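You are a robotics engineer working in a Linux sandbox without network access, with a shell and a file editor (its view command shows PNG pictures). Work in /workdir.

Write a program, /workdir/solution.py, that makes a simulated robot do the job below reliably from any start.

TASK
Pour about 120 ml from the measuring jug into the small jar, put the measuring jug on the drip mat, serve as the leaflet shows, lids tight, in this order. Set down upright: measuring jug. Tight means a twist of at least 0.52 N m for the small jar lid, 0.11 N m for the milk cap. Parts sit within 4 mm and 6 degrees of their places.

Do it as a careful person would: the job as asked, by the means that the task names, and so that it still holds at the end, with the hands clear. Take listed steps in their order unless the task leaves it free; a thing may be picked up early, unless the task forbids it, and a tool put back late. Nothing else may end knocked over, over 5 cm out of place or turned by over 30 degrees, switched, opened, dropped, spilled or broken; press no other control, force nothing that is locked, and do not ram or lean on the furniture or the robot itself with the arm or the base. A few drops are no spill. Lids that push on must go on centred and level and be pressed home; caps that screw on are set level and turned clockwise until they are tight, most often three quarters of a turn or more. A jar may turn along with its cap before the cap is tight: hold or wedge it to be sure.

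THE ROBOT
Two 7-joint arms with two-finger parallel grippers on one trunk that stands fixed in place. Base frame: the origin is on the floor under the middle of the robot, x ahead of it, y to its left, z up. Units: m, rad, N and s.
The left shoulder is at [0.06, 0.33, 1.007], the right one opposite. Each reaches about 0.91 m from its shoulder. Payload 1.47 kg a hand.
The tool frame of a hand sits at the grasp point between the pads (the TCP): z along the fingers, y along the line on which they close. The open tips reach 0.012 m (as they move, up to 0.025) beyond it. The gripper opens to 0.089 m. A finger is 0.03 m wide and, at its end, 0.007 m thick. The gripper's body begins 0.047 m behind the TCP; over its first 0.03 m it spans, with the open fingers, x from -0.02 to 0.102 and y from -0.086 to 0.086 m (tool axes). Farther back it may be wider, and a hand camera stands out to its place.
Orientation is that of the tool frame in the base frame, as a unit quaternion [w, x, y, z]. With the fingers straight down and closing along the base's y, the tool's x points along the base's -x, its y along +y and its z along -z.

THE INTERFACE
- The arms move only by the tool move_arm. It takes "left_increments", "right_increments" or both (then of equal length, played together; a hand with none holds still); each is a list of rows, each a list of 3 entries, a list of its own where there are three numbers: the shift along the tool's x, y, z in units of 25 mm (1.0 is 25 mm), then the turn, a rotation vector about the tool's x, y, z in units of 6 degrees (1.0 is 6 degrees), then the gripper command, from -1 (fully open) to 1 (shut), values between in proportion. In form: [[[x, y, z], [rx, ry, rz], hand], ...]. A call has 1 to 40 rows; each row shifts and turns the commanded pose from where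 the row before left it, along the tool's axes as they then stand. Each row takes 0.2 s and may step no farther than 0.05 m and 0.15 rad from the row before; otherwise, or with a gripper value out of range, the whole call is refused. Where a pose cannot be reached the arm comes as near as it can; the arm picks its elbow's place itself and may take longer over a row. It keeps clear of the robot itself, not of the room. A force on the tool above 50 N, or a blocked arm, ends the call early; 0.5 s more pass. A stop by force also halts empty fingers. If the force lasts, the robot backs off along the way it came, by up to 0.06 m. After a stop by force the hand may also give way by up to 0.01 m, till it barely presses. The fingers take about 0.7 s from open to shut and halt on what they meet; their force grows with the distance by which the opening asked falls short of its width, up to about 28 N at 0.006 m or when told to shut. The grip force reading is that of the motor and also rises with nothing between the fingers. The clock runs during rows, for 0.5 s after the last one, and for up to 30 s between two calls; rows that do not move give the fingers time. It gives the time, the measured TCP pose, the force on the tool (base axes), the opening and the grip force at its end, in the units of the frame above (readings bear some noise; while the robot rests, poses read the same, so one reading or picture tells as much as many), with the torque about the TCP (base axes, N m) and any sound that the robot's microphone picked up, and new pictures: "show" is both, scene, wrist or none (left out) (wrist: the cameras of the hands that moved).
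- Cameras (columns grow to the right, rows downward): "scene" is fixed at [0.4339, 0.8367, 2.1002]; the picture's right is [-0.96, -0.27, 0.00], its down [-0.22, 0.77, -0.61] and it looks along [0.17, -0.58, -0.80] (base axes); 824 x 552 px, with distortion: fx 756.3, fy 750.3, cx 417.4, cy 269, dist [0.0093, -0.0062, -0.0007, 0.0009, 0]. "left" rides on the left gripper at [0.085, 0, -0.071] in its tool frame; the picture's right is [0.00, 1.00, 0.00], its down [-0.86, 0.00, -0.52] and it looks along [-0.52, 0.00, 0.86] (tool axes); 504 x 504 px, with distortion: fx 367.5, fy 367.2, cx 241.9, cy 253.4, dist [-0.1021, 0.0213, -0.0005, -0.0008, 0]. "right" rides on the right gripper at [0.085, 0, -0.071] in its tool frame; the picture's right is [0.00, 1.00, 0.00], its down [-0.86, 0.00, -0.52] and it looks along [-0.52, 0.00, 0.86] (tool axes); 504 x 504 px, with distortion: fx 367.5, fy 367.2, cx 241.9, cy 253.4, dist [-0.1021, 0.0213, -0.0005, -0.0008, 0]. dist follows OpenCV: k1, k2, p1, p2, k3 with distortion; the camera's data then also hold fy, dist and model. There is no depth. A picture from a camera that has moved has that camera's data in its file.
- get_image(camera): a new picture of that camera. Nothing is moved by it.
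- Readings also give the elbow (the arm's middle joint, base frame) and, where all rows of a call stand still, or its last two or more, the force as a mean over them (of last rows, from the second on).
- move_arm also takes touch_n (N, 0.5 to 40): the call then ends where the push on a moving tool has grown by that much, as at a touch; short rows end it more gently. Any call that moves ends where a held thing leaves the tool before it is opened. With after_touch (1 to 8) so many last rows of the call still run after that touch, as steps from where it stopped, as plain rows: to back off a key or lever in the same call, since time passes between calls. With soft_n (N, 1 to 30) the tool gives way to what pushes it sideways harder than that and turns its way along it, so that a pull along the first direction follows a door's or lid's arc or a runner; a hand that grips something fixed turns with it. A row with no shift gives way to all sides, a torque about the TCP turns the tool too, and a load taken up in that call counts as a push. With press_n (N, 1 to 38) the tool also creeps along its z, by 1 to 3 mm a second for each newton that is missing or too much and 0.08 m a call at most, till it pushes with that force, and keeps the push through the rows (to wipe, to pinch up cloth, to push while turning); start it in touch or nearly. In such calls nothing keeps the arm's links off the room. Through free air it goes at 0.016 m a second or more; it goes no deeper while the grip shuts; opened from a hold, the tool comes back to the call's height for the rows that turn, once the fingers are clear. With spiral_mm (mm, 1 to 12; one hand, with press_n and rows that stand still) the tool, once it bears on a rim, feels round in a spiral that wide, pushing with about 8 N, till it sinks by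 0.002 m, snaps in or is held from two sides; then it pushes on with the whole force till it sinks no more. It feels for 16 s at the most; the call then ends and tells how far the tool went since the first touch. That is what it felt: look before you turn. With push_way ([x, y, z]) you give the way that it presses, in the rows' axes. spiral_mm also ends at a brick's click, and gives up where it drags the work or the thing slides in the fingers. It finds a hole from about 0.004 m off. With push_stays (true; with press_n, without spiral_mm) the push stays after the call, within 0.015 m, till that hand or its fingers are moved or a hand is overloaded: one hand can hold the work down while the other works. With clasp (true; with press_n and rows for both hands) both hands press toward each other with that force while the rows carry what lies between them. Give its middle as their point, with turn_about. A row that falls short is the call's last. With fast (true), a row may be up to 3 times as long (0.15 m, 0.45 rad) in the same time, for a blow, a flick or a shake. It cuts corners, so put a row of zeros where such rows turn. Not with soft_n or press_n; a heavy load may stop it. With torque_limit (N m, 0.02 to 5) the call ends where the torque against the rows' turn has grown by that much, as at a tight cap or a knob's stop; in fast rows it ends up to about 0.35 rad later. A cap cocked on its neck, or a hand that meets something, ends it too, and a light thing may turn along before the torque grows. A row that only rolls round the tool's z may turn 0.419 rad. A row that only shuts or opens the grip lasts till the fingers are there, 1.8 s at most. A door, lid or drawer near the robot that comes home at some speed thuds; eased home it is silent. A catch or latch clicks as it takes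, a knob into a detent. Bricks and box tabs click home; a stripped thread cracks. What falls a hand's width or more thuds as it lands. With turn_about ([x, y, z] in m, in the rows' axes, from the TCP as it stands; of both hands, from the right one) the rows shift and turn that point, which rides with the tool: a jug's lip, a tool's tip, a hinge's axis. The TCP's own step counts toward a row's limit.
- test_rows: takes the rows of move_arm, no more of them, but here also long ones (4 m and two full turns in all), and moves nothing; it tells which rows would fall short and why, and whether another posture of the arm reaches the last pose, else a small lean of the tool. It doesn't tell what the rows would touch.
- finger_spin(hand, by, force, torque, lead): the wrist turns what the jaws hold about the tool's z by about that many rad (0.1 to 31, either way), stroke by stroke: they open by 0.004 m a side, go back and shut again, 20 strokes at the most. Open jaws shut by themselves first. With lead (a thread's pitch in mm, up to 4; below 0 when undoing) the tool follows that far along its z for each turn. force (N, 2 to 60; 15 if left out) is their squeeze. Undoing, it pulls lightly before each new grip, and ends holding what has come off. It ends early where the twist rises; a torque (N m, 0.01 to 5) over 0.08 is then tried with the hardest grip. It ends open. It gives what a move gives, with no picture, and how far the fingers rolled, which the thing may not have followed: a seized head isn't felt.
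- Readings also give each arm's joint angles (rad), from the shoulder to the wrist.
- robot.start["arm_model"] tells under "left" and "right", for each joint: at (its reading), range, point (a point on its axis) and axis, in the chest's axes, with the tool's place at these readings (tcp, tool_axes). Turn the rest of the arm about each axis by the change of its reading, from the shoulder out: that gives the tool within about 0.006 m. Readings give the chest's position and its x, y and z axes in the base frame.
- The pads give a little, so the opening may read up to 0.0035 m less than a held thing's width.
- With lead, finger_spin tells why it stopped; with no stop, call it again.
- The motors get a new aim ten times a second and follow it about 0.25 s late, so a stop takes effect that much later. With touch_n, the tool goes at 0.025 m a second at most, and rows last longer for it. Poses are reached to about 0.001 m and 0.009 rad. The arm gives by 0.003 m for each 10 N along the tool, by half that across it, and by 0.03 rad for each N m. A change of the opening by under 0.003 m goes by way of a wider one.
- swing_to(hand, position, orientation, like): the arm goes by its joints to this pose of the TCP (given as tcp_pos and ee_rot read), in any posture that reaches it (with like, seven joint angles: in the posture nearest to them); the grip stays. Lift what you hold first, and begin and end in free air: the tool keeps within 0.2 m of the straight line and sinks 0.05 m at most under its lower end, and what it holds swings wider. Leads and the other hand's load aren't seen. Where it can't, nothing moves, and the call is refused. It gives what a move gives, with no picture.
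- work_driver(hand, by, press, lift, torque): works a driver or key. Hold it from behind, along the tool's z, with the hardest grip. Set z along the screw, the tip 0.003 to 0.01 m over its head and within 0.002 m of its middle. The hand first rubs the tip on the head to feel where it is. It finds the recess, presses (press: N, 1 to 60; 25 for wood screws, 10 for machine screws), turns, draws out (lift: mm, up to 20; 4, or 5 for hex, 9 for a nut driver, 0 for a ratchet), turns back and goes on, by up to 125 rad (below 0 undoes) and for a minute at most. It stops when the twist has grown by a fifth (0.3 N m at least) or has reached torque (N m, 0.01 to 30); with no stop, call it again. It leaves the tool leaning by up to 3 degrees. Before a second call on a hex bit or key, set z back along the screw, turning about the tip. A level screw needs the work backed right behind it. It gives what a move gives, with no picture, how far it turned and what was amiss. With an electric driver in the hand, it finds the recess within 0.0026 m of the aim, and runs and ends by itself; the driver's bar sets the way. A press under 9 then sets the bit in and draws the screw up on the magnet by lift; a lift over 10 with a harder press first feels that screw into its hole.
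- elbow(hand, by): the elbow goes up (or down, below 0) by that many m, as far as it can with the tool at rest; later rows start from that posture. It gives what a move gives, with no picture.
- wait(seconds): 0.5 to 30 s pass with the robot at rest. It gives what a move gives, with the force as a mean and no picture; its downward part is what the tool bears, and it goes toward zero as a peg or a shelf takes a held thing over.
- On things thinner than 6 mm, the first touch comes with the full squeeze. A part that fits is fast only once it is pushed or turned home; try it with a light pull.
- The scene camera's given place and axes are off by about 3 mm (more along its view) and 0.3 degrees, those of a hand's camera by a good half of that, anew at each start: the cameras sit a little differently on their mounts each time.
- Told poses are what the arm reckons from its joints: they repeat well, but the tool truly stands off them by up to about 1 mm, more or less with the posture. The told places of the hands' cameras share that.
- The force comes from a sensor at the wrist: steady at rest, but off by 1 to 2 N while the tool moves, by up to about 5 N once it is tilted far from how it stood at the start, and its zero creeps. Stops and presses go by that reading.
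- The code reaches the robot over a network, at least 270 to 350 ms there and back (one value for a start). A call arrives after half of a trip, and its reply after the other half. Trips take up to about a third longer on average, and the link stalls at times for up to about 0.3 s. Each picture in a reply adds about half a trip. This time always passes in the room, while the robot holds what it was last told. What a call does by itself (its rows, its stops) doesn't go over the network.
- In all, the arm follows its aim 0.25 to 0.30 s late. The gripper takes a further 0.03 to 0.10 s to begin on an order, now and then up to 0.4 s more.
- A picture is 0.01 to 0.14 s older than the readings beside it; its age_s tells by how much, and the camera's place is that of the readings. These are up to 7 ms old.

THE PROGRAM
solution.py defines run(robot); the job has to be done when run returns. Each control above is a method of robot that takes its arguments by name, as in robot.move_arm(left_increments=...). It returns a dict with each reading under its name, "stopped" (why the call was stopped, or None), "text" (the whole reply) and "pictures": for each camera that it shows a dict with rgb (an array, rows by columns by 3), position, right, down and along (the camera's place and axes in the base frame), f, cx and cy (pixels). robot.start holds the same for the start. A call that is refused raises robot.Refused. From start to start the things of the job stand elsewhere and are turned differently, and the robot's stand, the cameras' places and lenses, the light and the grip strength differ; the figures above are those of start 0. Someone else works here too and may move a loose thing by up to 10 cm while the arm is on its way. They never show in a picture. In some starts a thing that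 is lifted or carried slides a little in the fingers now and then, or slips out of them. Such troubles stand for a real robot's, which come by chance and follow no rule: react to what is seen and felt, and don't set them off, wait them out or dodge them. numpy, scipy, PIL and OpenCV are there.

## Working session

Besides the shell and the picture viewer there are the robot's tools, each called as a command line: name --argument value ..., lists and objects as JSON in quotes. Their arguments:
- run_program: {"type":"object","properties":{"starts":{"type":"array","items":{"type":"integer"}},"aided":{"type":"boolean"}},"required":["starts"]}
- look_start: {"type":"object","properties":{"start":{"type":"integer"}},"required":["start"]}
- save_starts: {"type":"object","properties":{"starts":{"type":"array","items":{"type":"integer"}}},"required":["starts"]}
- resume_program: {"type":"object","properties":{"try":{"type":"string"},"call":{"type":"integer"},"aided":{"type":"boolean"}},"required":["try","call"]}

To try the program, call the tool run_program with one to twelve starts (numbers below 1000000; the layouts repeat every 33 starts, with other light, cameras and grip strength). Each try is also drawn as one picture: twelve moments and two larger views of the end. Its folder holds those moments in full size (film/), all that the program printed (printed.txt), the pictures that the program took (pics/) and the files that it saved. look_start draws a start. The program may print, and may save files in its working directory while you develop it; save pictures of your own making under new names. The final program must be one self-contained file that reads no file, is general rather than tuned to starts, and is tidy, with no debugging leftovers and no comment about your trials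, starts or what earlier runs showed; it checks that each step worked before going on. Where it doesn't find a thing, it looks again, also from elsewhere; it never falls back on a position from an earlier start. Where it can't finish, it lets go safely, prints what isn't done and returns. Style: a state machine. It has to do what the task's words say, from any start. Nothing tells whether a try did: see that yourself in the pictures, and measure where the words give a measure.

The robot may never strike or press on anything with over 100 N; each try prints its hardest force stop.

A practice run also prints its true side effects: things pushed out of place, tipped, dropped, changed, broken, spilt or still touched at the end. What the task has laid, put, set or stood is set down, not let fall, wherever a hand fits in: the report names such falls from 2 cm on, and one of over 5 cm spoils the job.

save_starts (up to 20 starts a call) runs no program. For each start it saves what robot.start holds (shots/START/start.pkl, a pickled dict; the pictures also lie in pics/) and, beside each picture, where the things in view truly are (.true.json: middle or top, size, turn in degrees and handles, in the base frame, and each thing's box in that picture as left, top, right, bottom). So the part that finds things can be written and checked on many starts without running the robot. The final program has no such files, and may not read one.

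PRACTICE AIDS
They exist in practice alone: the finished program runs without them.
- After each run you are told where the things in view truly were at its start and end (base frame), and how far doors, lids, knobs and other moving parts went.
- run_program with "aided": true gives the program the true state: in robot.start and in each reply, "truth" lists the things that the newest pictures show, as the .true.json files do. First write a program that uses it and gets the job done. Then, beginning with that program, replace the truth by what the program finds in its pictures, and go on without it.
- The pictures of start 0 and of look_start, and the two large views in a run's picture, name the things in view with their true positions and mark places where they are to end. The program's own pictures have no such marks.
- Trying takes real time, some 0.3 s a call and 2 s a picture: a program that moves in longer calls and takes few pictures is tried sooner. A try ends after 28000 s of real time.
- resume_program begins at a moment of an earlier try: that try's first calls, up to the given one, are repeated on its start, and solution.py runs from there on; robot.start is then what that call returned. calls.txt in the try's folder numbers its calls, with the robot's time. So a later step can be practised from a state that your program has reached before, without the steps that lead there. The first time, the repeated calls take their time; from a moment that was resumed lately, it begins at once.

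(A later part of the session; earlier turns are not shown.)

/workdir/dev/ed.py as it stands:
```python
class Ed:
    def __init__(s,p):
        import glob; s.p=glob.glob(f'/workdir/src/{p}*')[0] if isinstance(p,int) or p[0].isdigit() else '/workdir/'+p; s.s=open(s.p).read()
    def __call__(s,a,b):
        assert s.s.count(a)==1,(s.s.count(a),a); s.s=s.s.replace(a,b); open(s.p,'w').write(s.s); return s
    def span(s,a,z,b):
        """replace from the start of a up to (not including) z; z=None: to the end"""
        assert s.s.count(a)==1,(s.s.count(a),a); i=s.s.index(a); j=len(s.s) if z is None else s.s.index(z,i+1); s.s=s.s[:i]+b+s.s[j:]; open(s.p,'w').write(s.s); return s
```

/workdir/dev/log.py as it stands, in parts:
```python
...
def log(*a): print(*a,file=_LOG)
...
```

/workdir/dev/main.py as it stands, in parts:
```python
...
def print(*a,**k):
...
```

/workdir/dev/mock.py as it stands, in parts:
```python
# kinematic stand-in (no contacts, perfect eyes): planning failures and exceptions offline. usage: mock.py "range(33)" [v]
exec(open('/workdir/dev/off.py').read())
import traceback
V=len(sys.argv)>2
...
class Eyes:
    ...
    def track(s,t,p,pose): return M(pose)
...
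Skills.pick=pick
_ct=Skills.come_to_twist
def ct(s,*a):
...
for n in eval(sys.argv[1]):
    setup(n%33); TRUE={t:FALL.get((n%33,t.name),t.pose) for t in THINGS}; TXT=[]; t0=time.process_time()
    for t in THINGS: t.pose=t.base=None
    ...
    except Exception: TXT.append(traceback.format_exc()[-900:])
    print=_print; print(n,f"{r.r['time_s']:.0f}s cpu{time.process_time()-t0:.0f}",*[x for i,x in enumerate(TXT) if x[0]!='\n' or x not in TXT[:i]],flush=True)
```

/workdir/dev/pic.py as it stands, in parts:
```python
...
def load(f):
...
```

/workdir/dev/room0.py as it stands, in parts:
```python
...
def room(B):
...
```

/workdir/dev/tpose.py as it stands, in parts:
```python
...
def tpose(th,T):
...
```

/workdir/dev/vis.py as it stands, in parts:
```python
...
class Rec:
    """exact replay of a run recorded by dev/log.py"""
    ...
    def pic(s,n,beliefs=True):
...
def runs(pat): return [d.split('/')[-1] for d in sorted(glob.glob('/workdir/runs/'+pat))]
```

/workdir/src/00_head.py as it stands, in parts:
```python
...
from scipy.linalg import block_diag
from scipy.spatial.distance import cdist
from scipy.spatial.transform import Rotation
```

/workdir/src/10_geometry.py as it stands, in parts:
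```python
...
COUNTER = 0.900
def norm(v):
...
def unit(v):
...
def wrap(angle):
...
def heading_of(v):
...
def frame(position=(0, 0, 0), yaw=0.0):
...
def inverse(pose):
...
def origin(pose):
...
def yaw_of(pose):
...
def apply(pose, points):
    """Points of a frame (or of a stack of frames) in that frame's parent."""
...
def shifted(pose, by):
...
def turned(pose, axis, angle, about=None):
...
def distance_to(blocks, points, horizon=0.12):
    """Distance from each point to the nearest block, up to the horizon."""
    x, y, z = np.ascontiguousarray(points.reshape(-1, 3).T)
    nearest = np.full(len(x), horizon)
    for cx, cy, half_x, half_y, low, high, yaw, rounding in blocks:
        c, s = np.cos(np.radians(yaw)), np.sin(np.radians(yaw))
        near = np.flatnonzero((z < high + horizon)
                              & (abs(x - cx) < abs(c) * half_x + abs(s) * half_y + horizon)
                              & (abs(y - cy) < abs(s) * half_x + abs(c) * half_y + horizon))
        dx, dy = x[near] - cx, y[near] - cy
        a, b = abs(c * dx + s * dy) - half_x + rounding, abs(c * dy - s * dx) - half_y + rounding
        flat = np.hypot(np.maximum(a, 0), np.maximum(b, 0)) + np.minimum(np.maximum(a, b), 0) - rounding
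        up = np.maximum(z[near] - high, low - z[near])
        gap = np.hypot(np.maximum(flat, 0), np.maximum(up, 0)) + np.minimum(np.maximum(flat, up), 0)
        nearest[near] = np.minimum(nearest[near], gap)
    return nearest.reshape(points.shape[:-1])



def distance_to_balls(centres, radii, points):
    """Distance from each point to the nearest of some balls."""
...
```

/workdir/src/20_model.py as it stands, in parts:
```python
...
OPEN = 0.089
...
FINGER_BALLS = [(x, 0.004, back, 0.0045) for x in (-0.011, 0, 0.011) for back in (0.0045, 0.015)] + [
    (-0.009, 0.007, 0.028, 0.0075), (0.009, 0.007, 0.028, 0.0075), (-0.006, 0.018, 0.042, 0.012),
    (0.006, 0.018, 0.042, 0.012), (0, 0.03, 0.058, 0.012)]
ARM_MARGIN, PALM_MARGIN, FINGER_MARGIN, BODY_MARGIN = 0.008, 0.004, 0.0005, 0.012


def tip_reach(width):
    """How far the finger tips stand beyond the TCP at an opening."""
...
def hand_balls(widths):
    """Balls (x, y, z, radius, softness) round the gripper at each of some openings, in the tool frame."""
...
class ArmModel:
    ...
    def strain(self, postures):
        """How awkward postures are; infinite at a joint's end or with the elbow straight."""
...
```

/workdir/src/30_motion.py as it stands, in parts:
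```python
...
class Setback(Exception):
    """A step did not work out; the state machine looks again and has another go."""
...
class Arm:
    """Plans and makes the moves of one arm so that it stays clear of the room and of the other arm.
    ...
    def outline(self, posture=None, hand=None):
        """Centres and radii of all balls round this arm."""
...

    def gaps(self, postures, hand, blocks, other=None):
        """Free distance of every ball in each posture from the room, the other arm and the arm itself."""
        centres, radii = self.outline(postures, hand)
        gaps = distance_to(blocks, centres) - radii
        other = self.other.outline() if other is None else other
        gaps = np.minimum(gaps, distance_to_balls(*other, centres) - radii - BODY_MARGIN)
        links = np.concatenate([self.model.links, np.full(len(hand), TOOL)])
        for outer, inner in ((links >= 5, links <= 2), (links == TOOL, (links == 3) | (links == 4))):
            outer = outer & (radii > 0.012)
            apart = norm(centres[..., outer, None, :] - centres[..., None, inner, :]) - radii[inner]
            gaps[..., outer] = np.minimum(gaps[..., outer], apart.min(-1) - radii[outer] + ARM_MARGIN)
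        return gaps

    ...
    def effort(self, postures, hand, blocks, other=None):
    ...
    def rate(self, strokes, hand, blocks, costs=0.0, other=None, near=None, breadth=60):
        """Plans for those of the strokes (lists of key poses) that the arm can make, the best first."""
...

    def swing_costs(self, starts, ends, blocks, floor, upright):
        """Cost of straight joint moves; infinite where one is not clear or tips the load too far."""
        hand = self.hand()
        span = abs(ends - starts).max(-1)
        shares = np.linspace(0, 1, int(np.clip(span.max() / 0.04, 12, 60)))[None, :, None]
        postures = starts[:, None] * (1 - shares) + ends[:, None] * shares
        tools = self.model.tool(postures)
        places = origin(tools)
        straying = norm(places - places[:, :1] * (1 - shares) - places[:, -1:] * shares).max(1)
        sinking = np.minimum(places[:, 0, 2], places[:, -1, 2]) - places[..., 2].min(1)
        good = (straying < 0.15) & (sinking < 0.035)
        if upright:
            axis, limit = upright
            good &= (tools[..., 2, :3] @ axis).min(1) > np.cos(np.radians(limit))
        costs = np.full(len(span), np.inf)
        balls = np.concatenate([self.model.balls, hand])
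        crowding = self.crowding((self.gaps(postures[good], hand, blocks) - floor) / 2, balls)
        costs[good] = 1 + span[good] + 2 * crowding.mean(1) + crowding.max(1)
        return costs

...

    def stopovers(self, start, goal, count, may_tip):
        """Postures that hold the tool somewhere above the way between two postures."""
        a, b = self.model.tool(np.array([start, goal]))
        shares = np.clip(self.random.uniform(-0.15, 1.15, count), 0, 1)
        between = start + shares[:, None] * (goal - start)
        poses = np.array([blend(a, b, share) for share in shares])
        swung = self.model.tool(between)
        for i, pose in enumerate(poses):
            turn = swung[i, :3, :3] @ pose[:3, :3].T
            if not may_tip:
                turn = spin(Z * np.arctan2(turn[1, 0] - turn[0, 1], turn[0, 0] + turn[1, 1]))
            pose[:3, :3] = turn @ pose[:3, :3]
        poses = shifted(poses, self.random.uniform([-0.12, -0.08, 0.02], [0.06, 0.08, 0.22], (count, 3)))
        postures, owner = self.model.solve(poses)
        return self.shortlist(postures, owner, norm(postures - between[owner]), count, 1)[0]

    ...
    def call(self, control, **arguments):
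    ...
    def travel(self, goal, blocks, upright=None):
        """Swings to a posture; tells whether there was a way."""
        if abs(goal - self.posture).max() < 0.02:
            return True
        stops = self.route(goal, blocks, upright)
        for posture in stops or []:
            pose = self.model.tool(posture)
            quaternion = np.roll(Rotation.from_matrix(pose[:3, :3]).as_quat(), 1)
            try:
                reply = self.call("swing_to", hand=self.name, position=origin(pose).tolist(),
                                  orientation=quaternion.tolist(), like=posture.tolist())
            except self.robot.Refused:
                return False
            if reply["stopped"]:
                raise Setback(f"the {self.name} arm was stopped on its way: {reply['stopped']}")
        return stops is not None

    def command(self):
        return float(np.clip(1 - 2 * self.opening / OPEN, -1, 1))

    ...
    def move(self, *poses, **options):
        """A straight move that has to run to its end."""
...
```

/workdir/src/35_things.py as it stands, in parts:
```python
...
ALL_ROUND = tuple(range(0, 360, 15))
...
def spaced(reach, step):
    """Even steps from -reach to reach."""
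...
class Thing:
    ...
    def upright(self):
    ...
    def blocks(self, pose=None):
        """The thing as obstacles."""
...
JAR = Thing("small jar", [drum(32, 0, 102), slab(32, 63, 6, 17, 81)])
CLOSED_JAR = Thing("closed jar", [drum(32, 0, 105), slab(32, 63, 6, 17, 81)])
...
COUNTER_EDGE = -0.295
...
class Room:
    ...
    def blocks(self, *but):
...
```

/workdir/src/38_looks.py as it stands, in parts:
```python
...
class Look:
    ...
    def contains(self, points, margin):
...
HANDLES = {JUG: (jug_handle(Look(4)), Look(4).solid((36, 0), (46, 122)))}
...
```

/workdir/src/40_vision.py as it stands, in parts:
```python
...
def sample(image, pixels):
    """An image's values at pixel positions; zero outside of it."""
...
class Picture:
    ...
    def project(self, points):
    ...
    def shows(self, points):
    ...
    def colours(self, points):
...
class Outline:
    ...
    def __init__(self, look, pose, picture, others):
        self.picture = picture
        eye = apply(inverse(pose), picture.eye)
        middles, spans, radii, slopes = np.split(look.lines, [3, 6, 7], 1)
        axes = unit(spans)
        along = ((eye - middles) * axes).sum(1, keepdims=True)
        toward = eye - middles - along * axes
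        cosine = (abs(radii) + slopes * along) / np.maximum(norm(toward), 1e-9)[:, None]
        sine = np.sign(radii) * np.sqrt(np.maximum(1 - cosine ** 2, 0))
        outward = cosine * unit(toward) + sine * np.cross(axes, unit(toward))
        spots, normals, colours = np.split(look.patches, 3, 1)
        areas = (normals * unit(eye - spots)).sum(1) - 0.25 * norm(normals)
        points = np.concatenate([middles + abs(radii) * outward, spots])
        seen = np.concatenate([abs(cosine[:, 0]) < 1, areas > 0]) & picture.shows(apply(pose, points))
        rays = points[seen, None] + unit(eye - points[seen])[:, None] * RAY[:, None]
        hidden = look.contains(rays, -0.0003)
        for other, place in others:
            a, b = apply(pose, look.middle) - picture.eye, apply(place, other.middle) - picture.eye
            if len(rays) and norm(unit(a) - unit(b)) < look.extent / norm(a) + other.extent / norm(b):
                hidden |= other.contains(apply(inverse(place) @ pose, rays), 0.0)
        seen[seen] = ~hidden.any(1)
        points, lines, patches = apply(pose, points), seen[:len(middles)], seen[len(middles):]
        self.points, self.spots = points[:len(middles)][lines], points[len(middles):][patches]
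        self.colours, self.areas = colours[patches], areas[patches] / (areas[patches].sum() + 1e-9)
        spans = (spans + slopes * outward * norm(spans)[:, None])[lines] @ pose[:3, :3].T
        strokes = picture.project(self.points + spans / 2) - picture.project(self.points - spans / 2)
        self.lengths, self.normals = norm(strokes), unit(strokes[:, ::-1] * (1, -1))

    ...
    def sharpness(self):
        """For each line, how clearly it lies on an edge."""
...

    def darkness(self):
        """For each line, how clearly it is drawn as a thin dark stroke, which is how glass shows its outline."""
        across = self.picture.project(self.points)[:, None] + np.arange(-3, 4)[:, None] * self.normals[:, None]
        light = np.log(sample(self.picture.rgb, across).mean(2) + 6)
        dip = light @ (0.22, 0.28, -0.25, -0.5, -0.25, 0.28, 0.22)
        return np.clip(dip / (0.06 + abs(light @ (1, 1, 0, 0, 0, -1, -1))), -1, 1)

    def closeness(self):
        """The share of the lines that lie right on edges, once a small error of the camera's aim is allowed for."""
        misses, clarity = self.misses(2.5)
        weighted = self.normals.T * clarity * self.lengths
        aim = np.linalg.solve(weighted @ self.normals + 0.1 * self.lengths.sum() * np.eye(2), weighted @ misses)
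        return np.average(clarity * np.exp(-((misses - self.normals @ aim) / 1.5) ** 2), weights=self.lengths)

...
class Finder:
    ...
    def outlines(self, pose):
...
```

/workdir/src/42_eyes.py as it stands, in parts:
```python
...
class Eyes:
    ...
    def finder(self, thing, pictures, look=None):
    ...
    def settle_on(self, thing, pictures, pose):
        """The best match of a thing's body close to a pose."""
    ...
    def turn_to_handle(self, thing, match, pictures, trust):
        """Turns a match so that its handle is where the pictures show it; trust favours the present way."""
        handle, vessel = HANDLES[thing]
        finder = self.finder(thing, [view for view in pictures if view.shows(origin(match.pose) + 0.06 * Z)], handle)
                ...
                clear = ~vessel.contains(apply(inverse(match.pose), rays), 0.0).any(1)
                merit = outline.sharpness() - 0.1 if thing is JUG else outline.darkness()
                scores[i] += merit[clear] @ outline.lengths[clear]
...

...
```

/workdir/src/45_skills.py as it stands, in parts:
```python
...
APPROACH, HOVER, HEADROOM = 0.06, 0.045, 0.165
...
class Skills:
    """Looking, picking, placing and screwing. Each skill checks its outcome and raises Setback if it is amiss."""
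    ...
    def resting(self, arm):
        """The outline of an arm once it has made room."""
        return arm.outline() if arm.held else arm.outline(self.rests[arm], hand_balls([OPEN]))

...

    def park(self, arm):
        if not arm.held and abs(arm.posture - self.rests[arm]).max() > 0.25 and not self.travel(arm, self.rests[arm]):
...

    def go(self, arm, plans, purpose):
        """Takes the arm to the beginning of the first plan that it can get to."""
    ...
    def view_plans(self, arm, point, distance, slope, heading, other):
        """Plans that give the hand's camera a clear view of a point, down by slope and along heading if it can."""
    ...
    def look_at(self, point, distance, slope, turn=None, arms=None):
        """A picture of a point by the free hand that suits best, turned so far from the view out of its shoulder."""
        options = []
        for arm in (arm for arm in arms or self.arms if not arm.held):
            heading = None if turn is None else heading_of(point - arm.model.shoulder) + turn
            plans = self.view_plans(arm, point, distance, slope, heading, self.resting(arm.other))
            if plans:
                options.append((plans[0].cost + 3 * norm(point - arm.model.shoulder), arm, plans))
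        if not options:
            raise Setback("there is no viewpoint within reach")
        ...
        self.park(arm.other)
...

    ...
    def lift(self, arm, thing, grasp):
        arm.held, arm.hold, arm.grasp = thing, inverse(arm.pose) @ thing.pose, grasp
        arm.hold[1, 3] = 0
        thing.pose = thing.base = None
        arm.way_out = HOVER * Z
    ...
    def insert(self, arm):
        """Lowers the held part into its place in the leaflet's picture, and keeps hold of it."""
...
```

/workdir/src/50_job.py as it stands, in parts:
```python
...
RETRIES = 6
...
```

View /workdir/tmp/m.png

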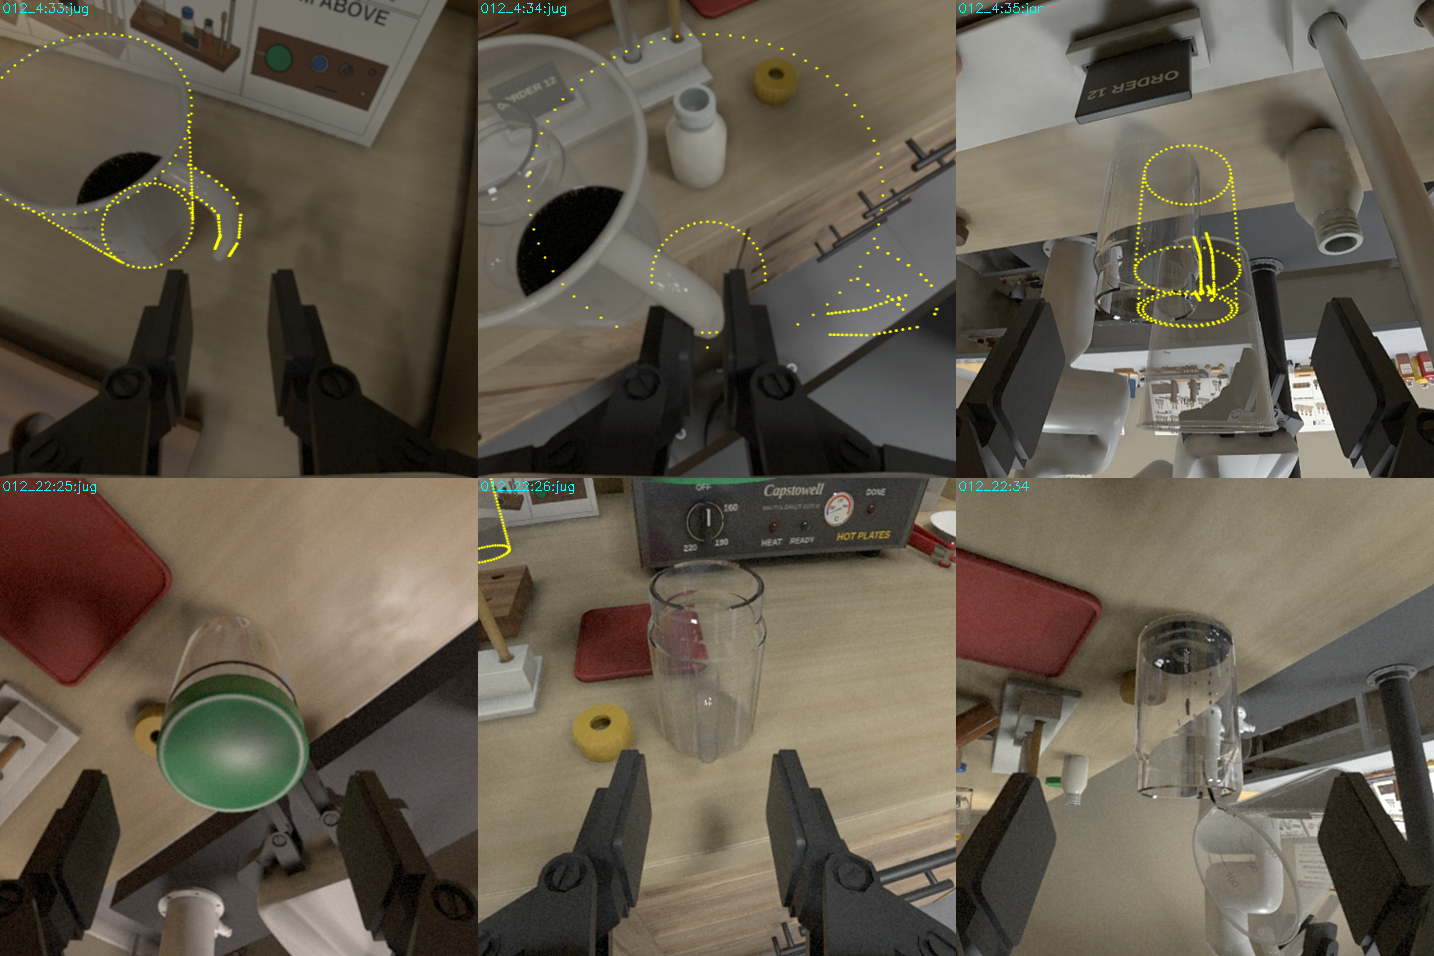

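```bash
cd /workdir; cat > tmp/e.py <<'EOF'
import sys; sys.path.insert(0,'/workdir/dev')
from ed import Ed
Ed('00')("from scipy.spatial.distance","from scipy.sparse.csgraph import dijkstra\nfrom scipy.spatial.distance")
Ed(10)("reshape(points.shape[:-1])\n\n\n\ndef","reshape(points.shape[:-1])\n\n\ndef")
e=Ed(20)
e("""    (-0.009, 0.007, 0.028, 0.0075), (0.009, 0.007, 0.028, 0.0075), (-0.006, 0.018, 0.042, 0.012),
    (0.006, 0.018, 0.042, 0.012), (0, 0.03, 0.058, 0.012)]""","""    (0, 0.007, 0.019, 0.006), (-0.009, 0.007, 0.028, 0.0075), (0.009, 0.007, 0.028, 0.0075),
    (-0.006, 0.018, 0.042, 0.012), (0.006, 0.018, 0.042, 0.012), (0, 0.03, 0.058, 0.012)]""")
e("0.008, 0.004, 0.0005, 0.012\n","0.008, 0.004, 0.0005, 0.012\n# The joints lag unevenly in a swing, so at full speed the arm strays from its planned way by up to this much.\nSWING_MARGIN = 0.025\n")
e=Ed(30)
e('''    def gaps(self, postures, hand, blocks, other=None):''','''    def gaps(self, postures, hand, blocks, other=None, margin=0.0):''')
e("radii - BODY_MARGIN)\n","radii - BODY_MARGIN) - margin\n")
e.span("    def swing_costs(","    def stopovers(",'''    def swingable(self, starts, ends, upright):
        """Whether straight joint moves keep the tool near its straight way, and the load upright."""
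        tools = self.model.tool(np.linspace(starts, ends, 7))
        places = origin(tools)
        straying = norm(places - np.linspace(places[0], places[-1], 7)).max(0)
        sinking = np.minimum(places[0, :, 2], places[-1, :, 2]) - places[..., 2].min(0)
        axis, limit = upright or (Z, 180)
        return (straying < 0.15) & (sinking < 0.035) & ((tools[..., 2, :3] @ axis).min(0) >= np.cos(np.radians(limit)))

    def swing_cost(self, start, end, hand, blocks, floor):
        """Cost of a straight joint move; infinite if it is not clear."""
        span = abs(end - start).max()
        shares = np.linspace(0, 1, int(np.clip(span / 0.05, 7, 50)))[:, None]
        margin = SWING_MARGIN * min(span / 0.6, 1) * np.sqrt(4 * shares * (1 - shares))
        gaps = self.gaps(start + shares * (end - start), hand, blocks, margin=margin) - floor
        return 1 + span + self.crowding(gaps, np.concatenate([self.model.balls, hand])).max()

    def exits(self, posture, hand, blocks, floor):
        """The postures that straight moves of the tool lead to out of close quarters, and what these moves cost."""
        tool, lengths = self.model.tool(posture), np.arange(1, 13) * 0.015
        ways = unit(np.array([Z, -tool[:3, 2], Z - tool[:3, 2], Z + unit(self.model.shoulder - origin(tool))]))
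        paths = np.array([[shifted(tool, length * way) for length in lengths] for way in ways])
        trails = self.model.track(np.tile(posture, (len(ways), 1)), paths)
        sound = np.isfinite(self.model.strain(trails))
        crowding = np.full(sound.shape, np.inf)
        gaps = self.gaps(np.vstack([posture, trails[sound]]), hand, blocks) - floor
        here, *crowding[sound] = self.crowding(gaps, np.concatenate([self.model.balls, hand]))
        costs = (0.6 + 5 * lengths + np.maximum.accumulate(np.maximum(crowding - here, 0), 1))[:, 1::2]
        return np.vstack([posture, trails[:, 1::2][np.isfinite(costs)]]), np.append(0.01, costs[np.isfinite(costs)])

    def route(self, goal, blocks, upright, count):
        """Postures to swing through, from an exit of this posture to an exit of the goal; or None.

        upright is an axis of the tool and how far it may lean. Of the swings between count stopovers, only
        those on the most promising way are checked, until a way turns out clear.
        """
        start, hand = self.posture, self.hand()
        floor = np.minimum(self.gaps(np.array([start, goal]), hand, blocks).min(0) - 0.002, 0)
        (first, out), (last, home) = (self.exits(end, hand, blocks, floor) for end in (start, goal))
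        stops = self.stopovers(start, goal, count, upright is None)
        nodes = np.concatenate([first, stops[self.effort(np.vstack([start, stops]), hand, blocks)[1:] < 4], last])
        i, j = np.triu_indices(len(nodes), 1)
        costs = np.full((len(nodes) + 2,) * 2, np.inf)
        costs[i, j] = costs[j, i] = np.where(self.swingable(nodes[i], nodes[j], upright),
                                             1.8 + abs(nodes[i] - nodes[j]).max(1), np.inf)
        costs[-2, :len(first)], costs[-2 - len(last):-2, -1] = out, home
        checked, failures = np.zeros(costs.shape, bool), np.zeros(len(costs))
        while checked.sum() < 3 * count:
            totals, previous = dijkstra(costs + ~checked * 0.2 * (failures + failures[:, None]), indices=len(nodes),
                                        return_predecessors=True)
            if not np.isfinite(totals[-1]):
                break
            way = [previous[-1]]
            while previous[way[0]] != len(nodes):
                way.insert(0, previous[way[0]])
            legs = [(a, b) for a, b in zip(way, way[1:]) if not checked[a, b]]
            if not legs:
                return nodes[way]
            for a, b in legs:
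                costs[a, b], checked[a, b] = self.swing_cost(nodes[a], nodes[b], hand, blocks, floor), True
                failures[[a, b]] += np.isinf(costs[a, b])
        return None

''')
e("[-0.12, -0.08, 0.02], [0.06, 0.08, 0.22]","[-0.15, -0.15, 0.02], [0.08, 0.15, 0.28]")
e.span("        stops = self.route(goal, blocks, upright)","    def command(",'''        routes = (self.route(goal, blocks, upright, count) for count in (30, 100))
        stops = next((route for route in routes if route is not None), None)
        if stops is None:
            return False
        self.glide(stops[0])
        for posture in stops[1:]:
            pose = self.model.tool(posture)
            quaternion = np.roll(Rotation.from_matrix(pose[:3, :3]).as_quat(), 1)
            try:
                reply = self.call("swing_to", hand=self.name, position=origin(pose).tolist(),
                                  orientation=quaternion.tolist(), like=posture.tolist())
            except self.robot.Refused:
                return False
            if reply["stopped"]:
                raise Setback(f"the {self.name} arm was stopped on its way: {reply['stopped']}")
        self.glide(goal)
        return True

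    def glide(self, posture):
        """Moves the tool straight to where a posture has it."""
        if norm(origin(self.model.tool(posture)) - origin(self.pose)) > 0.012:
            self.move(self.model.tool(posture))

''')
e=Ed(45)
e("        arm.hold[1, 3] = 0\n","        arm.hold[1, 3] -= (arm.hold @ grasp.tool)[1, 3]\n")
e=Ed('dev/mock.py')
e("_ct=Skills.come_to_twist","""_rt=Arm.route; RT=[]
def rt(s,*a):
    t0=time.process_time(); r=_rt(s,*a); RT.append((a[-1],0 if r is None else len(r),time.process_time()-t0)); return r
Arm.route=rt
_ct=Skills.come_to_twist""")
e('''cpu{time.process_time()-t0:.0f}"''','''cpu{time.process_time()-t0:.0f} rt{sum(x[2] for x in RT):.0f}/{len(RT)} big{sum(x[0]>30 for x in RT)} fail{sum(x[0]>30 and not x[1] for x in RT)}"''')
e("TXT=[]; t0","TXT=[]; RT=[]; t0")
e("import traceback","import traceback; RETRIES=2")
EOF
python tmp/e.py; cat > dev/mock2.sh <<'EOF'
#!/bin/bash
cd /workdir; export OMP_NUM_THREADS=1 OPENBLAS_NUM_THREADS=1
(python dev/mock.py "list($1)[::2]" > tmp/a.txt 2>&1 & python dev/mock.py "list($1)[1::2]" > tmp/b.txt 2>&1; wait); cat tmp/a.txt tmp/b.txt | sed 's/Not done: \([a-z ]*\),.*/ND \1/'
EOF
chmod +x dev/mock2.sh; time dev/mock2.sh "[4,18,20,24,11,22]"
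```

```text
4 652s cpu33 rt8/60 big4 fail0 jar:r120/2 [l70h] jug:l40/5 jar:l90/2 lid:l80/4 [l-200] [l200] [l-70h] [l-200] bottle:l75/1 cap:l80/4 [l-120] vial:r75/1 cork:r75/2 straw:r75/1 stirrer:r75/1 tag:r90/3
20 694s cpu49 rt11/65 big8 fail0 jar:r90/1 [l70h] jug:l25/5 jug:l35/4 jar:l90/2 lid:l80/4 [l-200] [l200] [l-70h] [l-200] bottle:l75/1 cap:l80/4 [l-120] vial:l90/1 cork:l90/1 straw:l75/1 stirrer:l75/1 tag:r90/3
11 143s cpu13 rt5/26 big4 fail3 jar:r90/2 [l70h] 
   !lay_lid_aside: the right arm found no way back 
   !ND pouring
18 716s cpu38 rt9/68 big4 fail0 jar:r90/1 [l70h] jug:l40/6 jar:l90/2 lid:l80/4 [l-200] [l200] [l-70h] [l-200] bottle:l120/6 bottle:r75/1 cap:r80/4 [l-120] vial:l75/2 cork:l75/2 straw:r75/1 stirrer:r75/1 tag:r90/3
24 394s cpu28 rt5/45 big4 fail3 jar:r90/1 [r70h] jug:l25/4 jug:l50/3 jar:l90/2 lid:l80/3 [l-200] [l200] [l-70h] 
   !face_handle: the right arm found no way back 
   !ND small jar
22 268s cpu20 rt10/33 big4 fail3 jar:r105/2 [l70h] jug:l40/4 jar:l90/2 
   !seat_jar: the left arm found no way to put the small jar down 
   !ND small jar
real	1m36.219s
user	2m58.539s
sys	0m2.594s
```

```bash
cd /workdir; cat > tmp/e.py <<'EOF'
import sys; sys.path.insert(0,'/workdir/dev')
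from ed import Ed
e=Ed('dev/mock.py')
e("time.process_time()-t0)); return r\n","""time.process_time()-t0))
    if V and r is None and a[-1]>30:
        hand=s.hand(); print('FAIL',s.name,s.posture,a[0],origin(s.pose),origin(s.model.tool(a[0])),yaw_of(s.pose),yaw_of(s.model.tool(a[0])),a[2])
        floor=np.minimum(s.gaps(np.array([s.posture,a[0]]),hand,a[1]).min(0)-.002,0)
        for q in s.posture,a[0]:
            E,c=s.exits(q,hand,a[1],floor); C,rad=s.outline(E,hand)
            print(' exits',len(E),'room',((distance_to(a[1],C)-rad).min(1)*1000).round(),'arm',((distance_to_balls(*s.other.outline(),C)-rad-BODY_MARGIN).min(1)*1000).round())
        raise KeyError
    return r
""")
e("traceback.format_exc()[-900:]","traceback.format_exc()[-900:]*('KeyError\\n' not in traceback.format_exc())")
EOF
python tmp/e.py; python dev/mock.py "[11,24,22]" v
```

```text
Traceback (most recent call last):
  File "/workdir/dev/mock.py", line 63, in <module>
    print=_print; print(n,f"{r.r['time_s']:.0f}s cpu{time.process_time()-t0:.0f} rt{sum(x[2] for x in RT):.0f}/{len(RT)} big{sum(x[0]>30 for x in RT)} fail{sum(x[0]>30 and not x[1] for x in RT)}",*[x for i,x in enumerate(TXT) if x[0]!='\n' or x not in TXT[:i]],flush=True)
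                                                                                                                                                                                                                                     ~^^^
IndexError: string index out of range
```

```bash
cd /workdir; sed -i "s/if x\[0\]!=/if x[:1]!=/" dev/mock.py; python dev/mock.py "[11,24,22]" v
```

```text
11 121s cpu10 rt3/19 big2 fail1 jar:r90/2 [l70h] 
   !FAIL right [ 0.751 -0.17   0.885  2.36  -0.771  1.632 -0.769] [-0.9   -0.393 -0.148  1.678 -0.059  1.852 -0.18 ] [ 0.222 -0.051  0.994] [ 0.2  -0.62  1.22] 149.9999999999947 -50.0 None 
   ! exits 13 room [28. 24. 20. 17. 14. 12.  9.  6. 12. 16.  8.  6.  1.] arm [67. 52. 43. 33. 32. 21. 17. 60. 64. 53. 48. 51. 63.] 
   ! exits 19 room [57. 57. 57. 57. 57. 57. 57. 57. 57. 57. 57. 57. 57. 57. 57. 57. 57. 57. 57.] arm [132. 132. 131. 131. 132. 132. 131. 131. 132. 132. 131. 131. 132. 133. 134. 135. 136. 137. 137.] 
24 386s cpu23 rt4/39 big2 fail1 jar:r90/1 [r70h] jug:l25/4 jug:l50/3 jar:l90/2 lid:l80/3 [l-200] [l200] [l-70h] 
   !FAIL right [ 1.537  1.141 -0.999  0.915 -0.264  1.052 -1.664] [-0.9   -0.393 -0.148  1.679 -0.059  1.852 -0.18 ] [0.551 0.251 1.008] [ 0.2  -0.62  1.22] 164.9999999999899 -50.0 None 
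   ! exits 1 room [17.] arm [10.] 
   ! exits 19 room [57. 57. 57. 57. 57. 57. 57. 57. 57. 57. 57. 57. 57. 57. 57. 57. 57. 57. 57.] arm [372. 376. 382. 390. 399. 376. 382. 390. 399. 376. 382. 390. 399. 367. 363. 360. 357. 355. 353.] 
22 254s cpu15 rt5/27 big2 fail1 jar:r105/2 [l70h] jug:l40/4 jar:l90/2 
   !FAIL left [ 0.1    0.625  1.218  1.323 -0.581  1.574 -2.16 ] [-0.277  0.318  0.486  1.379 -0.147  1.481 -0.061] [ 0.415 -0.12   1.053] [0.615 0.27  1.069] 165.00000000002987 -14.99999999992353 (array([-0., -0., -1.]), 22) 
   ! exits 16 room [29. 35. 35. 38. 35. 35. 38. 35. 35. 38. 36. 53. 57. 57. 57. 57.] arm [184. 188. 196. 206. 188. 196. 206. 188. 196. 206. 185. 190. 198. 208. 210. 211.] 
   ! exits 19 room [20. 50. 57. 57. 57. 50. 57. 57. 57. 50. 57. 57. 57. 40. 57. 57. 57. 57. 57.] arm [377. 376. 376. 375. 373. 376. 376. 375. 373. 376. 376. 375. 373. 377. 376. 375. 374. 373. 371.] 
```

```bash
cd /workdir; cat > tmp/e.py <<'EOF'
import sys; sys.path.insert(0,'/workdir/dev')
from ed import Ed
e=Ed(30)
e.span("        checked, failures = np.zeros","    def stopovers(",'''        checked, failures, clear = np.zeros(costs.shape, bool), np.zeros(len(costs)), []
        while checked.sum() < 3 * count and len(clear) < 8:
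            totals, previous = dijkstra(costs + ~checked * 0.2 * (failures + failures[:, None]), indices=len(nodes),
                                        return_predecessors=True)
            if totals[-1] >= min((cost for cost, _ in clear), default=np.inf) - 0.01:
                break
            way = [len(nodes) + 1]
            while way[0] != len(nodes):
                way.insert(0, previous[way[0]])
            for a, b in zip(way[1:], way[2:-1]):
                if not checked[a, b]:
                    cost = self.swing_cost(nodes[a], nodes[b], hand, blocks, floor)
                    failures[[a, b]] += cost > costs[a, b] + 0.5
                    costs[a, b], checked[a, b] = cost, True
            if np.isfinite(costs[way[:-1], way[1:]].sum()):
                clear.append((costs[way[:-1], way[1:]].sum(), way[1:-1]))
        return nodes[min(clear)[1]] if clear else None

''')
e=Ed(45)
e.span("    def park(self, arm):","    def go(",'''    def leave_the_way(self, arm):
        """Takes an arm to its rest, or with its load to its side of the counter; tells whether there was a way."""
        if not arm.held:
            return abs(arm.posture - self.rests[arm]).max() < 0.25 or self.travel(arm, self.rests[arm])
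        spot = np.array([self.room.centre[0] + COUNTER_EDGE + 0.1, 0.52 * arm.model.side, COUNTER + HEADROOM + 0.03])
        tool = shifted(arm.pose, spot - origin(arm.pose @ arm.hold))
        plans = arm.rate([[turned(tool, Z, yaw, spot)] for yaw in ALL_ROUND], arm.hand(), self.room.blocks())
        return any(self.travel(arm, plan.first) for plan in plans[:3])

    def park(self, arm):
        """Gets an arm out of the way; if the other one hems it in, that one goes first."""
        if not (self.leave_the_way(arm) or self.leave_the_way(arm.other) and self.leave_the_way(arm)):
            raise Setback(f"the {arm.name} arm found no way back")

''')
e('''        return arm.outline() if arm.held else arm.outline(self.rests[arm], hand_balls([OPEN]))''','''        return arm.outline(self.rests[arm], hand_balls([OPEN]))''')
e('''        options = []
        for arm in (arm for arm in arms or self.arms if not arm.held):
            heading = None if turn is None else heading_of(point - arm.model.shoulder) + turn
            plans = self.view_plans(arm, point, distance, slope, heading, self.resting(arm.other))
''','''        options = []
        for arm in (arm for arm in arms or self.arms if not arm.held):
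            if arm.other.held:
                self.park(arm.other)
            heading = None if turn is None else heading_of(point - arm.model.shoulder) + turn
            plans = self.view_plans(arm, point, distance, slope, heading, self.resting(arm.other))
''')
e('''        return arm.outline(self.rests[arm], hand_balls([OPEN]))''','''        return arm.outline() if arm.held else arm.outline(self.rests[arm], hand_balls([OPEN]))''')
EOF
python tmp/e.py; time dev/mock2.sh "[11,24,22,4]"
```

```text
11 180s cpu39 rt28/61 big19 fail19 jar:r90/2 [l70h] jug:l65/3 
   !pour: the right arm found no way to watch the jar 
   !ND pouring
22 267s cpu18 rt8/32 big3 fail3 jar:r105/2 [l70h] jug:l40/4 jar:l90/2 
   !seat_jar: the left arm found no way to put the small jar down 
   !ND small jar
24 687s cpu31 rt5/63 big2 fail1 jar:r90/1 [r70h] jug:l25/4 jug:l50/3 jar:l90/2 lid:l80/3 [l-200] [l200] [l-70h] [l-200] bottle:l75/2 cap:l80/4 [l-120] vial:l75/2 cork:l75/2 straw:l60/2 stirrer:l75/1 tag:l90/3
4 652s cpu25 rt3/56 big0 fail0 jar:r120/2 [l70h] jug:l40/5 jar:l90/2 lid:l80/4 [l-200] [l200] [l-70h] [l-200] bottle:l75/1 cap:l80/4 [l-120] vial:r75/1 cork:r75/2 straw:r75/1 stirrer:r75/1 tag:r90/3
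real	0m58.033s
user	1m51.732s
sys	0m1.472s
```

```bash
cd /workdir; cat > tmp/hf.py <<'EOF'
# handle features per picture and yaw, cached
exec(open('/workdir/dev/vis.py').read())
yaws=np.arange(-180,180,3.); D=[]
for run in runs('012*')+runs('011*'):
    r=Rec(run); seen=set()
    for n in range(1,len(r.recs)+1):
        rec=r.recs[n-1]
        if rec['cam']=='scene' or (n>8 and 'small jar' not in rec['truth']): continue
        p=r.pic(n)
        if 'small jar' not in rec['truth'] or rec['truth']['small jar']['tilt']>3 or any(a.held in(JAR,CLOSED_JAR) for a in r.arms.values()): continue
        th=JAR if JAR.pose is not None else CLOSED_JAR; P=tpose(th,r.T)
        key=tuple(np.round(np.r_[p.eye,origin(P)]/.03))
        if key in seen or not p.shows(origin(P)+.06*Z): continue
        seen.add(key); m=r.eyes.settle_on(th,[p],P); P=frame(origin(m.pose) if norm(origin(m.pose)-origin(P))<.006 else origin(P),yaw_of(P))
        handle,vessel=HANDLES[th]; f=r.eyes.finder(th,[p],handle); F=[]
        for yaw in yaws:
            pose=P@frame(yaw=yaw); o=f.outlines(pose)
            if not o: F.append(np.zeros((0,12))); continue
            o=o[0]; pts=o.points[:,None]; rays=pts+unit(pts-p.eye)*spaced(.12,.005)[:,None]
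            clear=~vessel.contains(apply(inverse(P),rays),0.).any(1)
            C=apply(pose,handle.lines[:,:3]); c=C[cdist(o.points,C).argmin(1)]; v=c-o.points
            F.append(np.column_stack([o.lengths,clear,o.darkness(),o.sharpness(),p.colours(o.points+.55*v),p.colours(o.points-.55*v),o.normals]))
        D.append(dict(run=run,n=n,F=F,ctx=rec['ctx'],board=P[2,3]>.91,d=norm(p.eye-origin(P)),rel=wrap(heading_of(p.eye-origin(P))-yaw_of(P)),slope=np.degrees(np.arcsin(unit(p.eye-origin(P)-.05*Z)[2]))))
pickle.dump(D,open('tmp/hf.pkl','wb')); print(len(D))
EOF
time python tmp/hf.py; cat > tmp/hf2.py <<'EOF'
import pickle,numpy as np
np.set_printoptions(precision=3,suppress=True,linewidth=170)
D=pickle.load(open('tmp/hf.pkl','rb')); yaws=np.arange(-180,180,3.)
for b in 0,1:
    for nm,sel in(('true',[60]),('false',range(0,50,2))):
        A=np.concatenate([d['F'][i] for d in D if d['board']==b and d['d']<.35 for i in sel]); A=A[A[:,1]>0]
        X=np.column_stack([A[:,2:4],A[:,4:7]-A[:,7:10]]); print(b,nm,len(A),np.median(X,0),np.percentile(X,84,0)/2-np.percentile(X,16,0)/2)
EOF
python tmp/hf2.py
```

```text
160
0 true 3663 [ 0.317  0.474 -0.009  0.025  0.003] [0.403 0.309 0.013 0.032 0.078]
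0 false 119471 [-0.003  0.019 -0.     0.    -0.   ] [0.129 0.108 0.011 0.018 0.067]
1 true 1360 [-0.108  0.371 -0.062  0.11   0.101] [0.364 0.291 0.065 0.122 0.168]
1 false 53746 [-0.004  0.026  0.001 -0.001 -0.002] [0.169 0.12  0.023 0.042 0.11 ]
real	1m19.487s
user	1m14.033s
sys	0m1.871s
```

```bash
cd /workdir; cat > tmp/hf2.py <<'EOF'
import pickle,numpy as np,itertools
np.set_printoptions(precision=3,suppress=True,linewidth=170)
D=pickle.load(open('tmp/hf.pkl','rb')); yaws=np.arange(-180,180,3.)
A=np.concatenate([f for d in D for f in d['F']]); I=np.concatenate([np.full(len(f),k*120+i) for k,d in enumerate(D) for i,f in enumerate(d['F'])])
k=A[:,1]>0; A=A[k]; I=I[k]; L,dark,sharp=A[:,0],A[:,2],A[:,3]; dc=A[:,4:7]-A[:,7:10]; pale=dc[:,1]-dc[:,0]
vis=np.bincount(I,L,len(D)*120).reshape(-1,120)[:,60]; board=np.array([d['board'] for d in D]); slope=np.array([d['slope'] for d in D]); dist=np.array([d['d'] for d in D])
def ev(m,show=False):
    S=np.bincount(I,L*m,len(D)*120).reshape(-1,120); t=S[:,59:62].max(1); f=S[:,abs(yaws)>15].max(1); e=yaws[55:66][S[:,55:66].argmax(1)]
    out=''
    for nm,s in(('near',~board&(dist<.35)),('far',~board&(dist>.35)),('board',board)):
        s=s&(vis>40)&(slope>30); out+=f' {nm} n{s.sum()} right{(t>f)[s].mean():.2f} x1.5:{(t>1.5*f+5)[s].mean():.2f} t{np.median(t[s]):.0f} f{np.percentile(f[s],90):.0f} ok3:{(abs(e)<=3)[s].mean():.2f}|'
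    return out
print('dark ',ev(dark)); print('sharp',ev(sharp-.1))
for ps in .06,.12:
    P=np.clip(pale/ps,-1,1); G=np.exp(-(dc[:,2]/.3)**2)*np.exp(-(pale/.5)**2)
    for nm,m in dict(P=P,dP=dark+P,dPs=dark+P+sharp-.1,mx=sharp*np.maximum(dark,P)*2-.05,sm=sharp*(dark+P)*2,smG=sharp*(dark+1.5*P)*2*G,sG=(sharp*G-.08)*2,mxG=sharp*np.maximum(dark,P)*2*G-.03,s1=sharp*(1+P)*G-.08,s2=sharp*(.5+P+dark)*G-.04,s3=sharp*(.5+P)*G+.5*dark-.04).items(): print(ps,f'{nm:4s}',ev(m))
EOF
python tmp/hf2.py; python dev/mock.py "[11,22]" v | grep -A2 FAIL | cut -c1-300
```

```text
dark   near n44 right0.84 x1.5:0.70 t48 f16 ok3:0.89| far n13 right1.00 x1.5:0.85 t56 f14 ok3:1.00| board n20 right0.55 x1.5:0.25 t15 f16 ok3:0.65|
sharp  near n44 right0.91 x1.5:0.73 t47 f28 ok3:0.93| far n13 right1.00 x1.5:0.77 t48 f21 ok3:1.00| board n20 right0.75 x1.5:0.40 t35 f37 ok3:0.85|
0.06 P     near n44 right0.80 x1.5:0.48 t70 f64 ok3:0.89| far n13 right0.92 x1.5:0.69 t55 f36 ok3:1.00| board n20 right0.85 x1.5:0.50 t97 f107 ok3:0.90|
0.06 dP    near n44 right0.86 x1.5:0.75 t123 f64 ok3:0.93| far n13 right0.92 x1.5:0.92 t100 f38 ok3:1.00| board n20 right0.80 x1.5:0.50 t104 f107 ok3:0.90|
0.06 dPs   near n44 right0.91 x1.5:0.82 t175 f80 ok3:0.95| far n13 right1.00 x1.5:0.92 t128 f39 ok3:1.00| board n20 right0.90 x1.5:0.60 t122 f110 ok3:0.90|
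0.06 mx    near n44 right0.91 x1.5:0.84 t84 f40 ok3:0.95| far n13 right0.92 x1.5:0.92 t60 f18 ok3:1.00| board n20 right0.85 x1.5:0.65 t66 f47 ok3:0.95|
0.06 sm    near n44 right0.91 x1.5:0.80 t107 f47 ok3:0.95| far n13 right0.92 x1.5:0.92 t95 f17 ok3:1.00| board n20 right0.85 x1.5:0.60 t70 f50 ok3:0.95|
0.06 smG   near n44 right0.95 x1.5:0.95 t121 f33 ok3:0.98| far n13 right0.92 x1.5:0.92 t111 f18 ok3:1.00| board n20 right0.85 x1.5:0.70 t53 f48 ok3:0.90|
0.06 sG    near n44 right0.95 x1.5:0.82 t82 f56 ok3:0.98| far n13 right1.00 x1.5:0.77 t92 f45 ok3:1.00| board n20 right0.70 x1.5:0.40 t29 f32 ok3:0.70|
0.06 mxG   near n44 right0.95 x1.5:0.91 t73 f24 ok3:0.98| far n13 right0.92 x1.5:0.92 t56 f15 ok3:1.00| board n20 right0.90 x1.5:0.70 t38 f30 ok3:0.95|
0.06 s1    near n44 right0.95 x1.5:0.86 t71 f25 ok3:0.98| far n13 right1.00 x1.5:0.92 t65 f16 ok3:1.00| board n20 right0.85 x1.5:0.65 t34 f26 ok3:0.90|
0.06 s2    near n44 right0.95 x1.5:0.91 t71 f18 ok3:0.98| far n13 right1.00 x1.5:0.92 t62 f12 ok3:1.00| board n20 right0.90 x1.5:0.65 t23 f21 ok3:0.95|
0.06 s3    near n44 right0.95 x1.5:0.91 t73 f18 ok3:0.98| far n13 right1.00 x1.5:0.92 t64 f13 ok3:1.00| board n20 right0.95 x1.5:0.70 t27 f17 ok3:0.95|
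0.12 P     near n44 right0.73 x1.5:0.48 t44 f47 ok3:0.89| far n13 right0.92 x1.5:0.69 t29 f23 ok3:1.00| board n20 right0.75 x1.5:0.45 t72 f83 ok3:0.90|
0.12 dP    near n44 right0.89 x1.5:0.77 t102 f57 ok3:0.93| far n13 right0.92 x1.5:0.92 t76 f26 ok3:1.00| board n20 right0.75 x1.5:0.60 t87 f82 ok3:0.90|
0.12 dPs   near n44 right0.91 x1.5:0.82 t142 f64 ok3:0.95| far n13 right1.00 x1.5:0.92 t111 f32 ok3:1.00| board n20 right0.90 x1.5:0.60 t105 f90 ok3:0.90|
0.12 mx    near n44 right0.86 x1.5:0.84 t70 f35 ok3:0.93| far n13 right0.92 x1.5:0.92 t48 f14 ok3:1.00| board n20 right0.75 x1.5:0.55 t59 f42 ok3:0.95|
0.12 sm    near n44 right0.89 x1.5:0.80 t87 f47 ok3:0.95| far n13 right0.92 x1.5:0.92 t70 f15 ok3:1.00| board n20 right0.80 x1.5:0.50 t60 f46 ok3:0.90|
0.12 smG   near n44 right0.95 x1.5:0.91 t93 f26 ok3:0.98| far n13 right0.92 x1.5:0.92 t78 f10 ok3:1.00| board n20 right0.95 x1.5:0.70 t47 f31 ok3:0.95|
0.12 sG    near n44 right0.95 x1.5:0.82 t82 f56 ok3:0.98| far n13 right1.00 x1.5:0.77 t92 f45 ok3:1.00| board n20 right0.70 x1.5:0.40 t29 f32 ok3:0.70|
0.12 mxG   near n44 right0.95 x1.5:0.89 t60 f17 ok3:0.95| far n13 right0.92 x1.5:0.92 t49 f13 ok3:1.00| board n20 right1.00 x1.5:0.75 t31 f18 ok3:0.95|
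0.12 s1    near n44 right0.98 x1.5:0.82 t61 f27 ok3:0.98| far n13 right1.00 x1.5:0.92 t56 f19 ok3:1.00| board n20 right0.90 x1.5:0.65 t31 f20 ok3:0.95|
0.12 s2    near n44 right0.95 x1.5:0.91 t59 f20 ok3:1.00| far n13 right1.00 x1.5:0.92 t51 f15 ok3:1.00| board n20 right0.95 x1.5:0.70 t23 f15 ok3:1.00|
0.12 s3    near n44 right0.95 x1.5:0.91 t63 f19 ok3:1.00| far n13 right1.00 x1.5:0.92 t55 f15 ok3:1.00| board n20 right0.95 x1.5:0.75 t24 f12 ok3:0.95|
   !FAIL right [ 0.748 -0.17   0.888  2.36  -0.771  1.631 -0.77 ] [-0.9   -0.393 -0.148  1.678 -0.059  1.852 -0.18 ] [ 0.222 -0.051  0.994] [ 0.2  -0.62  1.22] 149.99999999999474 -50.0 None 
   ! exits 13 room [28. 24. 20. 17. 14. 12.  9.  6. 12. 15.  8.  6.  1.] arm [67. 52. 43. 33. 32. 21. 17. 60. 64. 53. 48. 51. 63.] 
   ! exits 19 room [57. 57. 57. 57. 57. 57. 57. 57. 57. 57. 57. 57. 57. 57. 57. 57. 57. 57. 57.] arm [132. 132. 131. 131. 132. 132. 131. 131. 132. 132. 131. 131. 132. 133. 134. 135. 136. 137. 137.] 
--
   !FAIL left [ 0.1    0.625  1.218  1.323 -0.581  1.574 -2.16 ] [-0.277  0.318  0.486  1.379 -0.147  1.481 -0.061] [ 0.415 -0.12   1.053] [0.615 0.27  1.069] 165.00000000002987 -14.999999999923544 (array([-0., -0., -1.]), 22) 
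   ! exits 16 room [29. 35. 35. 38. 35. 35. 38. 35. 35. 38. 36. 53. 57. 57. 57. 57.] arm [184. 188. 196. 206. 188. 196. 206. 188. 196. 206. 185. 190. 198. 208. 210. 211.] 
   ! exits 19 room [20. 50. 57. 57. 57. 50. 57. 57. 57. 50. 57. 57. 57. 40. 57. 57. 57. 57. 57.] arm [377. 376. 376. 375. 373. 376. 376. 375. 373. 376. 376. 375. 373. 377. 376. 375. 374. 373. 371.] 
```

```bash
cd /workdir; cat > tmp/e.py <<'EOF'
import sys; sys.path.insert(0,'/workdir/dev')
from ed import Ed
e=Ed(40)
e("""        self.colours, self.areas = colours[patches]""","""        self.cores = apply(pose, middles[lines])
        self.colours, self.areas = colours[patches]""")
e.span("    def darkness(self):","    def closeness(",'''    def glassiness(self):
        """For each line, how much it looks like the rim of glass: a faint edge, dark on the line or pale inside it."""
        across = self.picture.project(self.points)[:, None] + np.arange(-3, 4)[:, None] * self.normals[:, None]
        light = np.log(sample(self.picture.rgb, across).mean(2) + 6)
        dark = light @ (0.22, 0.28, -0.25, -0.5, -0.25, 0.28, 0.22) / (0.06 + abs(light @ (1, 1, 0, 0, 0, -1, -1)))
        inward = 0.55 * (self.cores - self.points)
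        red, blue, bright = (self.picture.colours(self.points + inward) - self.picture.colours(self.points - inward)).T
        faint = np.exp(-(bright / 0.3) ** 2 - ((blue - red) / 0.5) ** 2)
        return 2 * self.sharpness() * faint * np.clip(np.maximum(dark, (blue - red) / 0.11), -1, 1)

''')
e=Ed(42)
e("outline.darkness()","outline.glassiness() - 0.03")
e=Ed('dev/mock.py')
e("        raise KeyError","""        st=s.stopovers(s.posture,a[0],30,a[2] is None); print(' stops',len(st),s.effort(st,hand,a[1]).round(1),*[[round(s.swing_cost(q,x,hand,a[1],floor),1) for x in st[s.swingable(q+0*st,st,a[2])]] for q in(s.posture,a[0])])
        raise KeyError""")
EOF
python tmp/e.py; python dev/mock.py "[22,11]" v | grep -A1 stops | sed 's/np.float64//g'
```

```text
   ! stops 14 [inf 0.3 0.2 inf inf 0.6 1.7 0.3 0.7 0.7 0.2 0.4 0.2 0.2] [(inf), (inf), (inf), (inf), (inf), (inf), (inf), (inf), (inf), (inf), (inf), (inf), (3.3), (inf)] [(inf), (2.3), (2.3), (inf), (inf), (inf), (inf), (3.2), (inf), (2.8), (3.3), (3.5), (inf), (inf)] 
11 119s cpu12 rt3/18 big1 fail1 jar:r90/2 [l70h] 
--
   ! stops 28 [0.2 0.3 inf 0.2 inf inf 0.3 inf 0.2 0.2 0.6 0.2 inf 1.3 0.4 0.4 0.3 0.2 0.3 0.2 inf 0.2 0.3 0.3 0.4 0.9 0.3 0.6] [(inf), (inf), (inf), (inf), (inf), (inf), (inf), (inf), (inf), (3.6), (inf), (inf), (inf), (inf), (inf), (inf), (inf), (inf), (inf), (inf), (inf)] [(1.5), (1.8), (inf), (2.1), (inf), (2.2), (inf), (2.7), (inf), (2.8), (inf), (2.9), (inf), (2.9), (3.2), (inf), (3.2), (inf), (4.0), (3.1), (3.0), (3.1), (inf), (3.2), (inf)] 
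```

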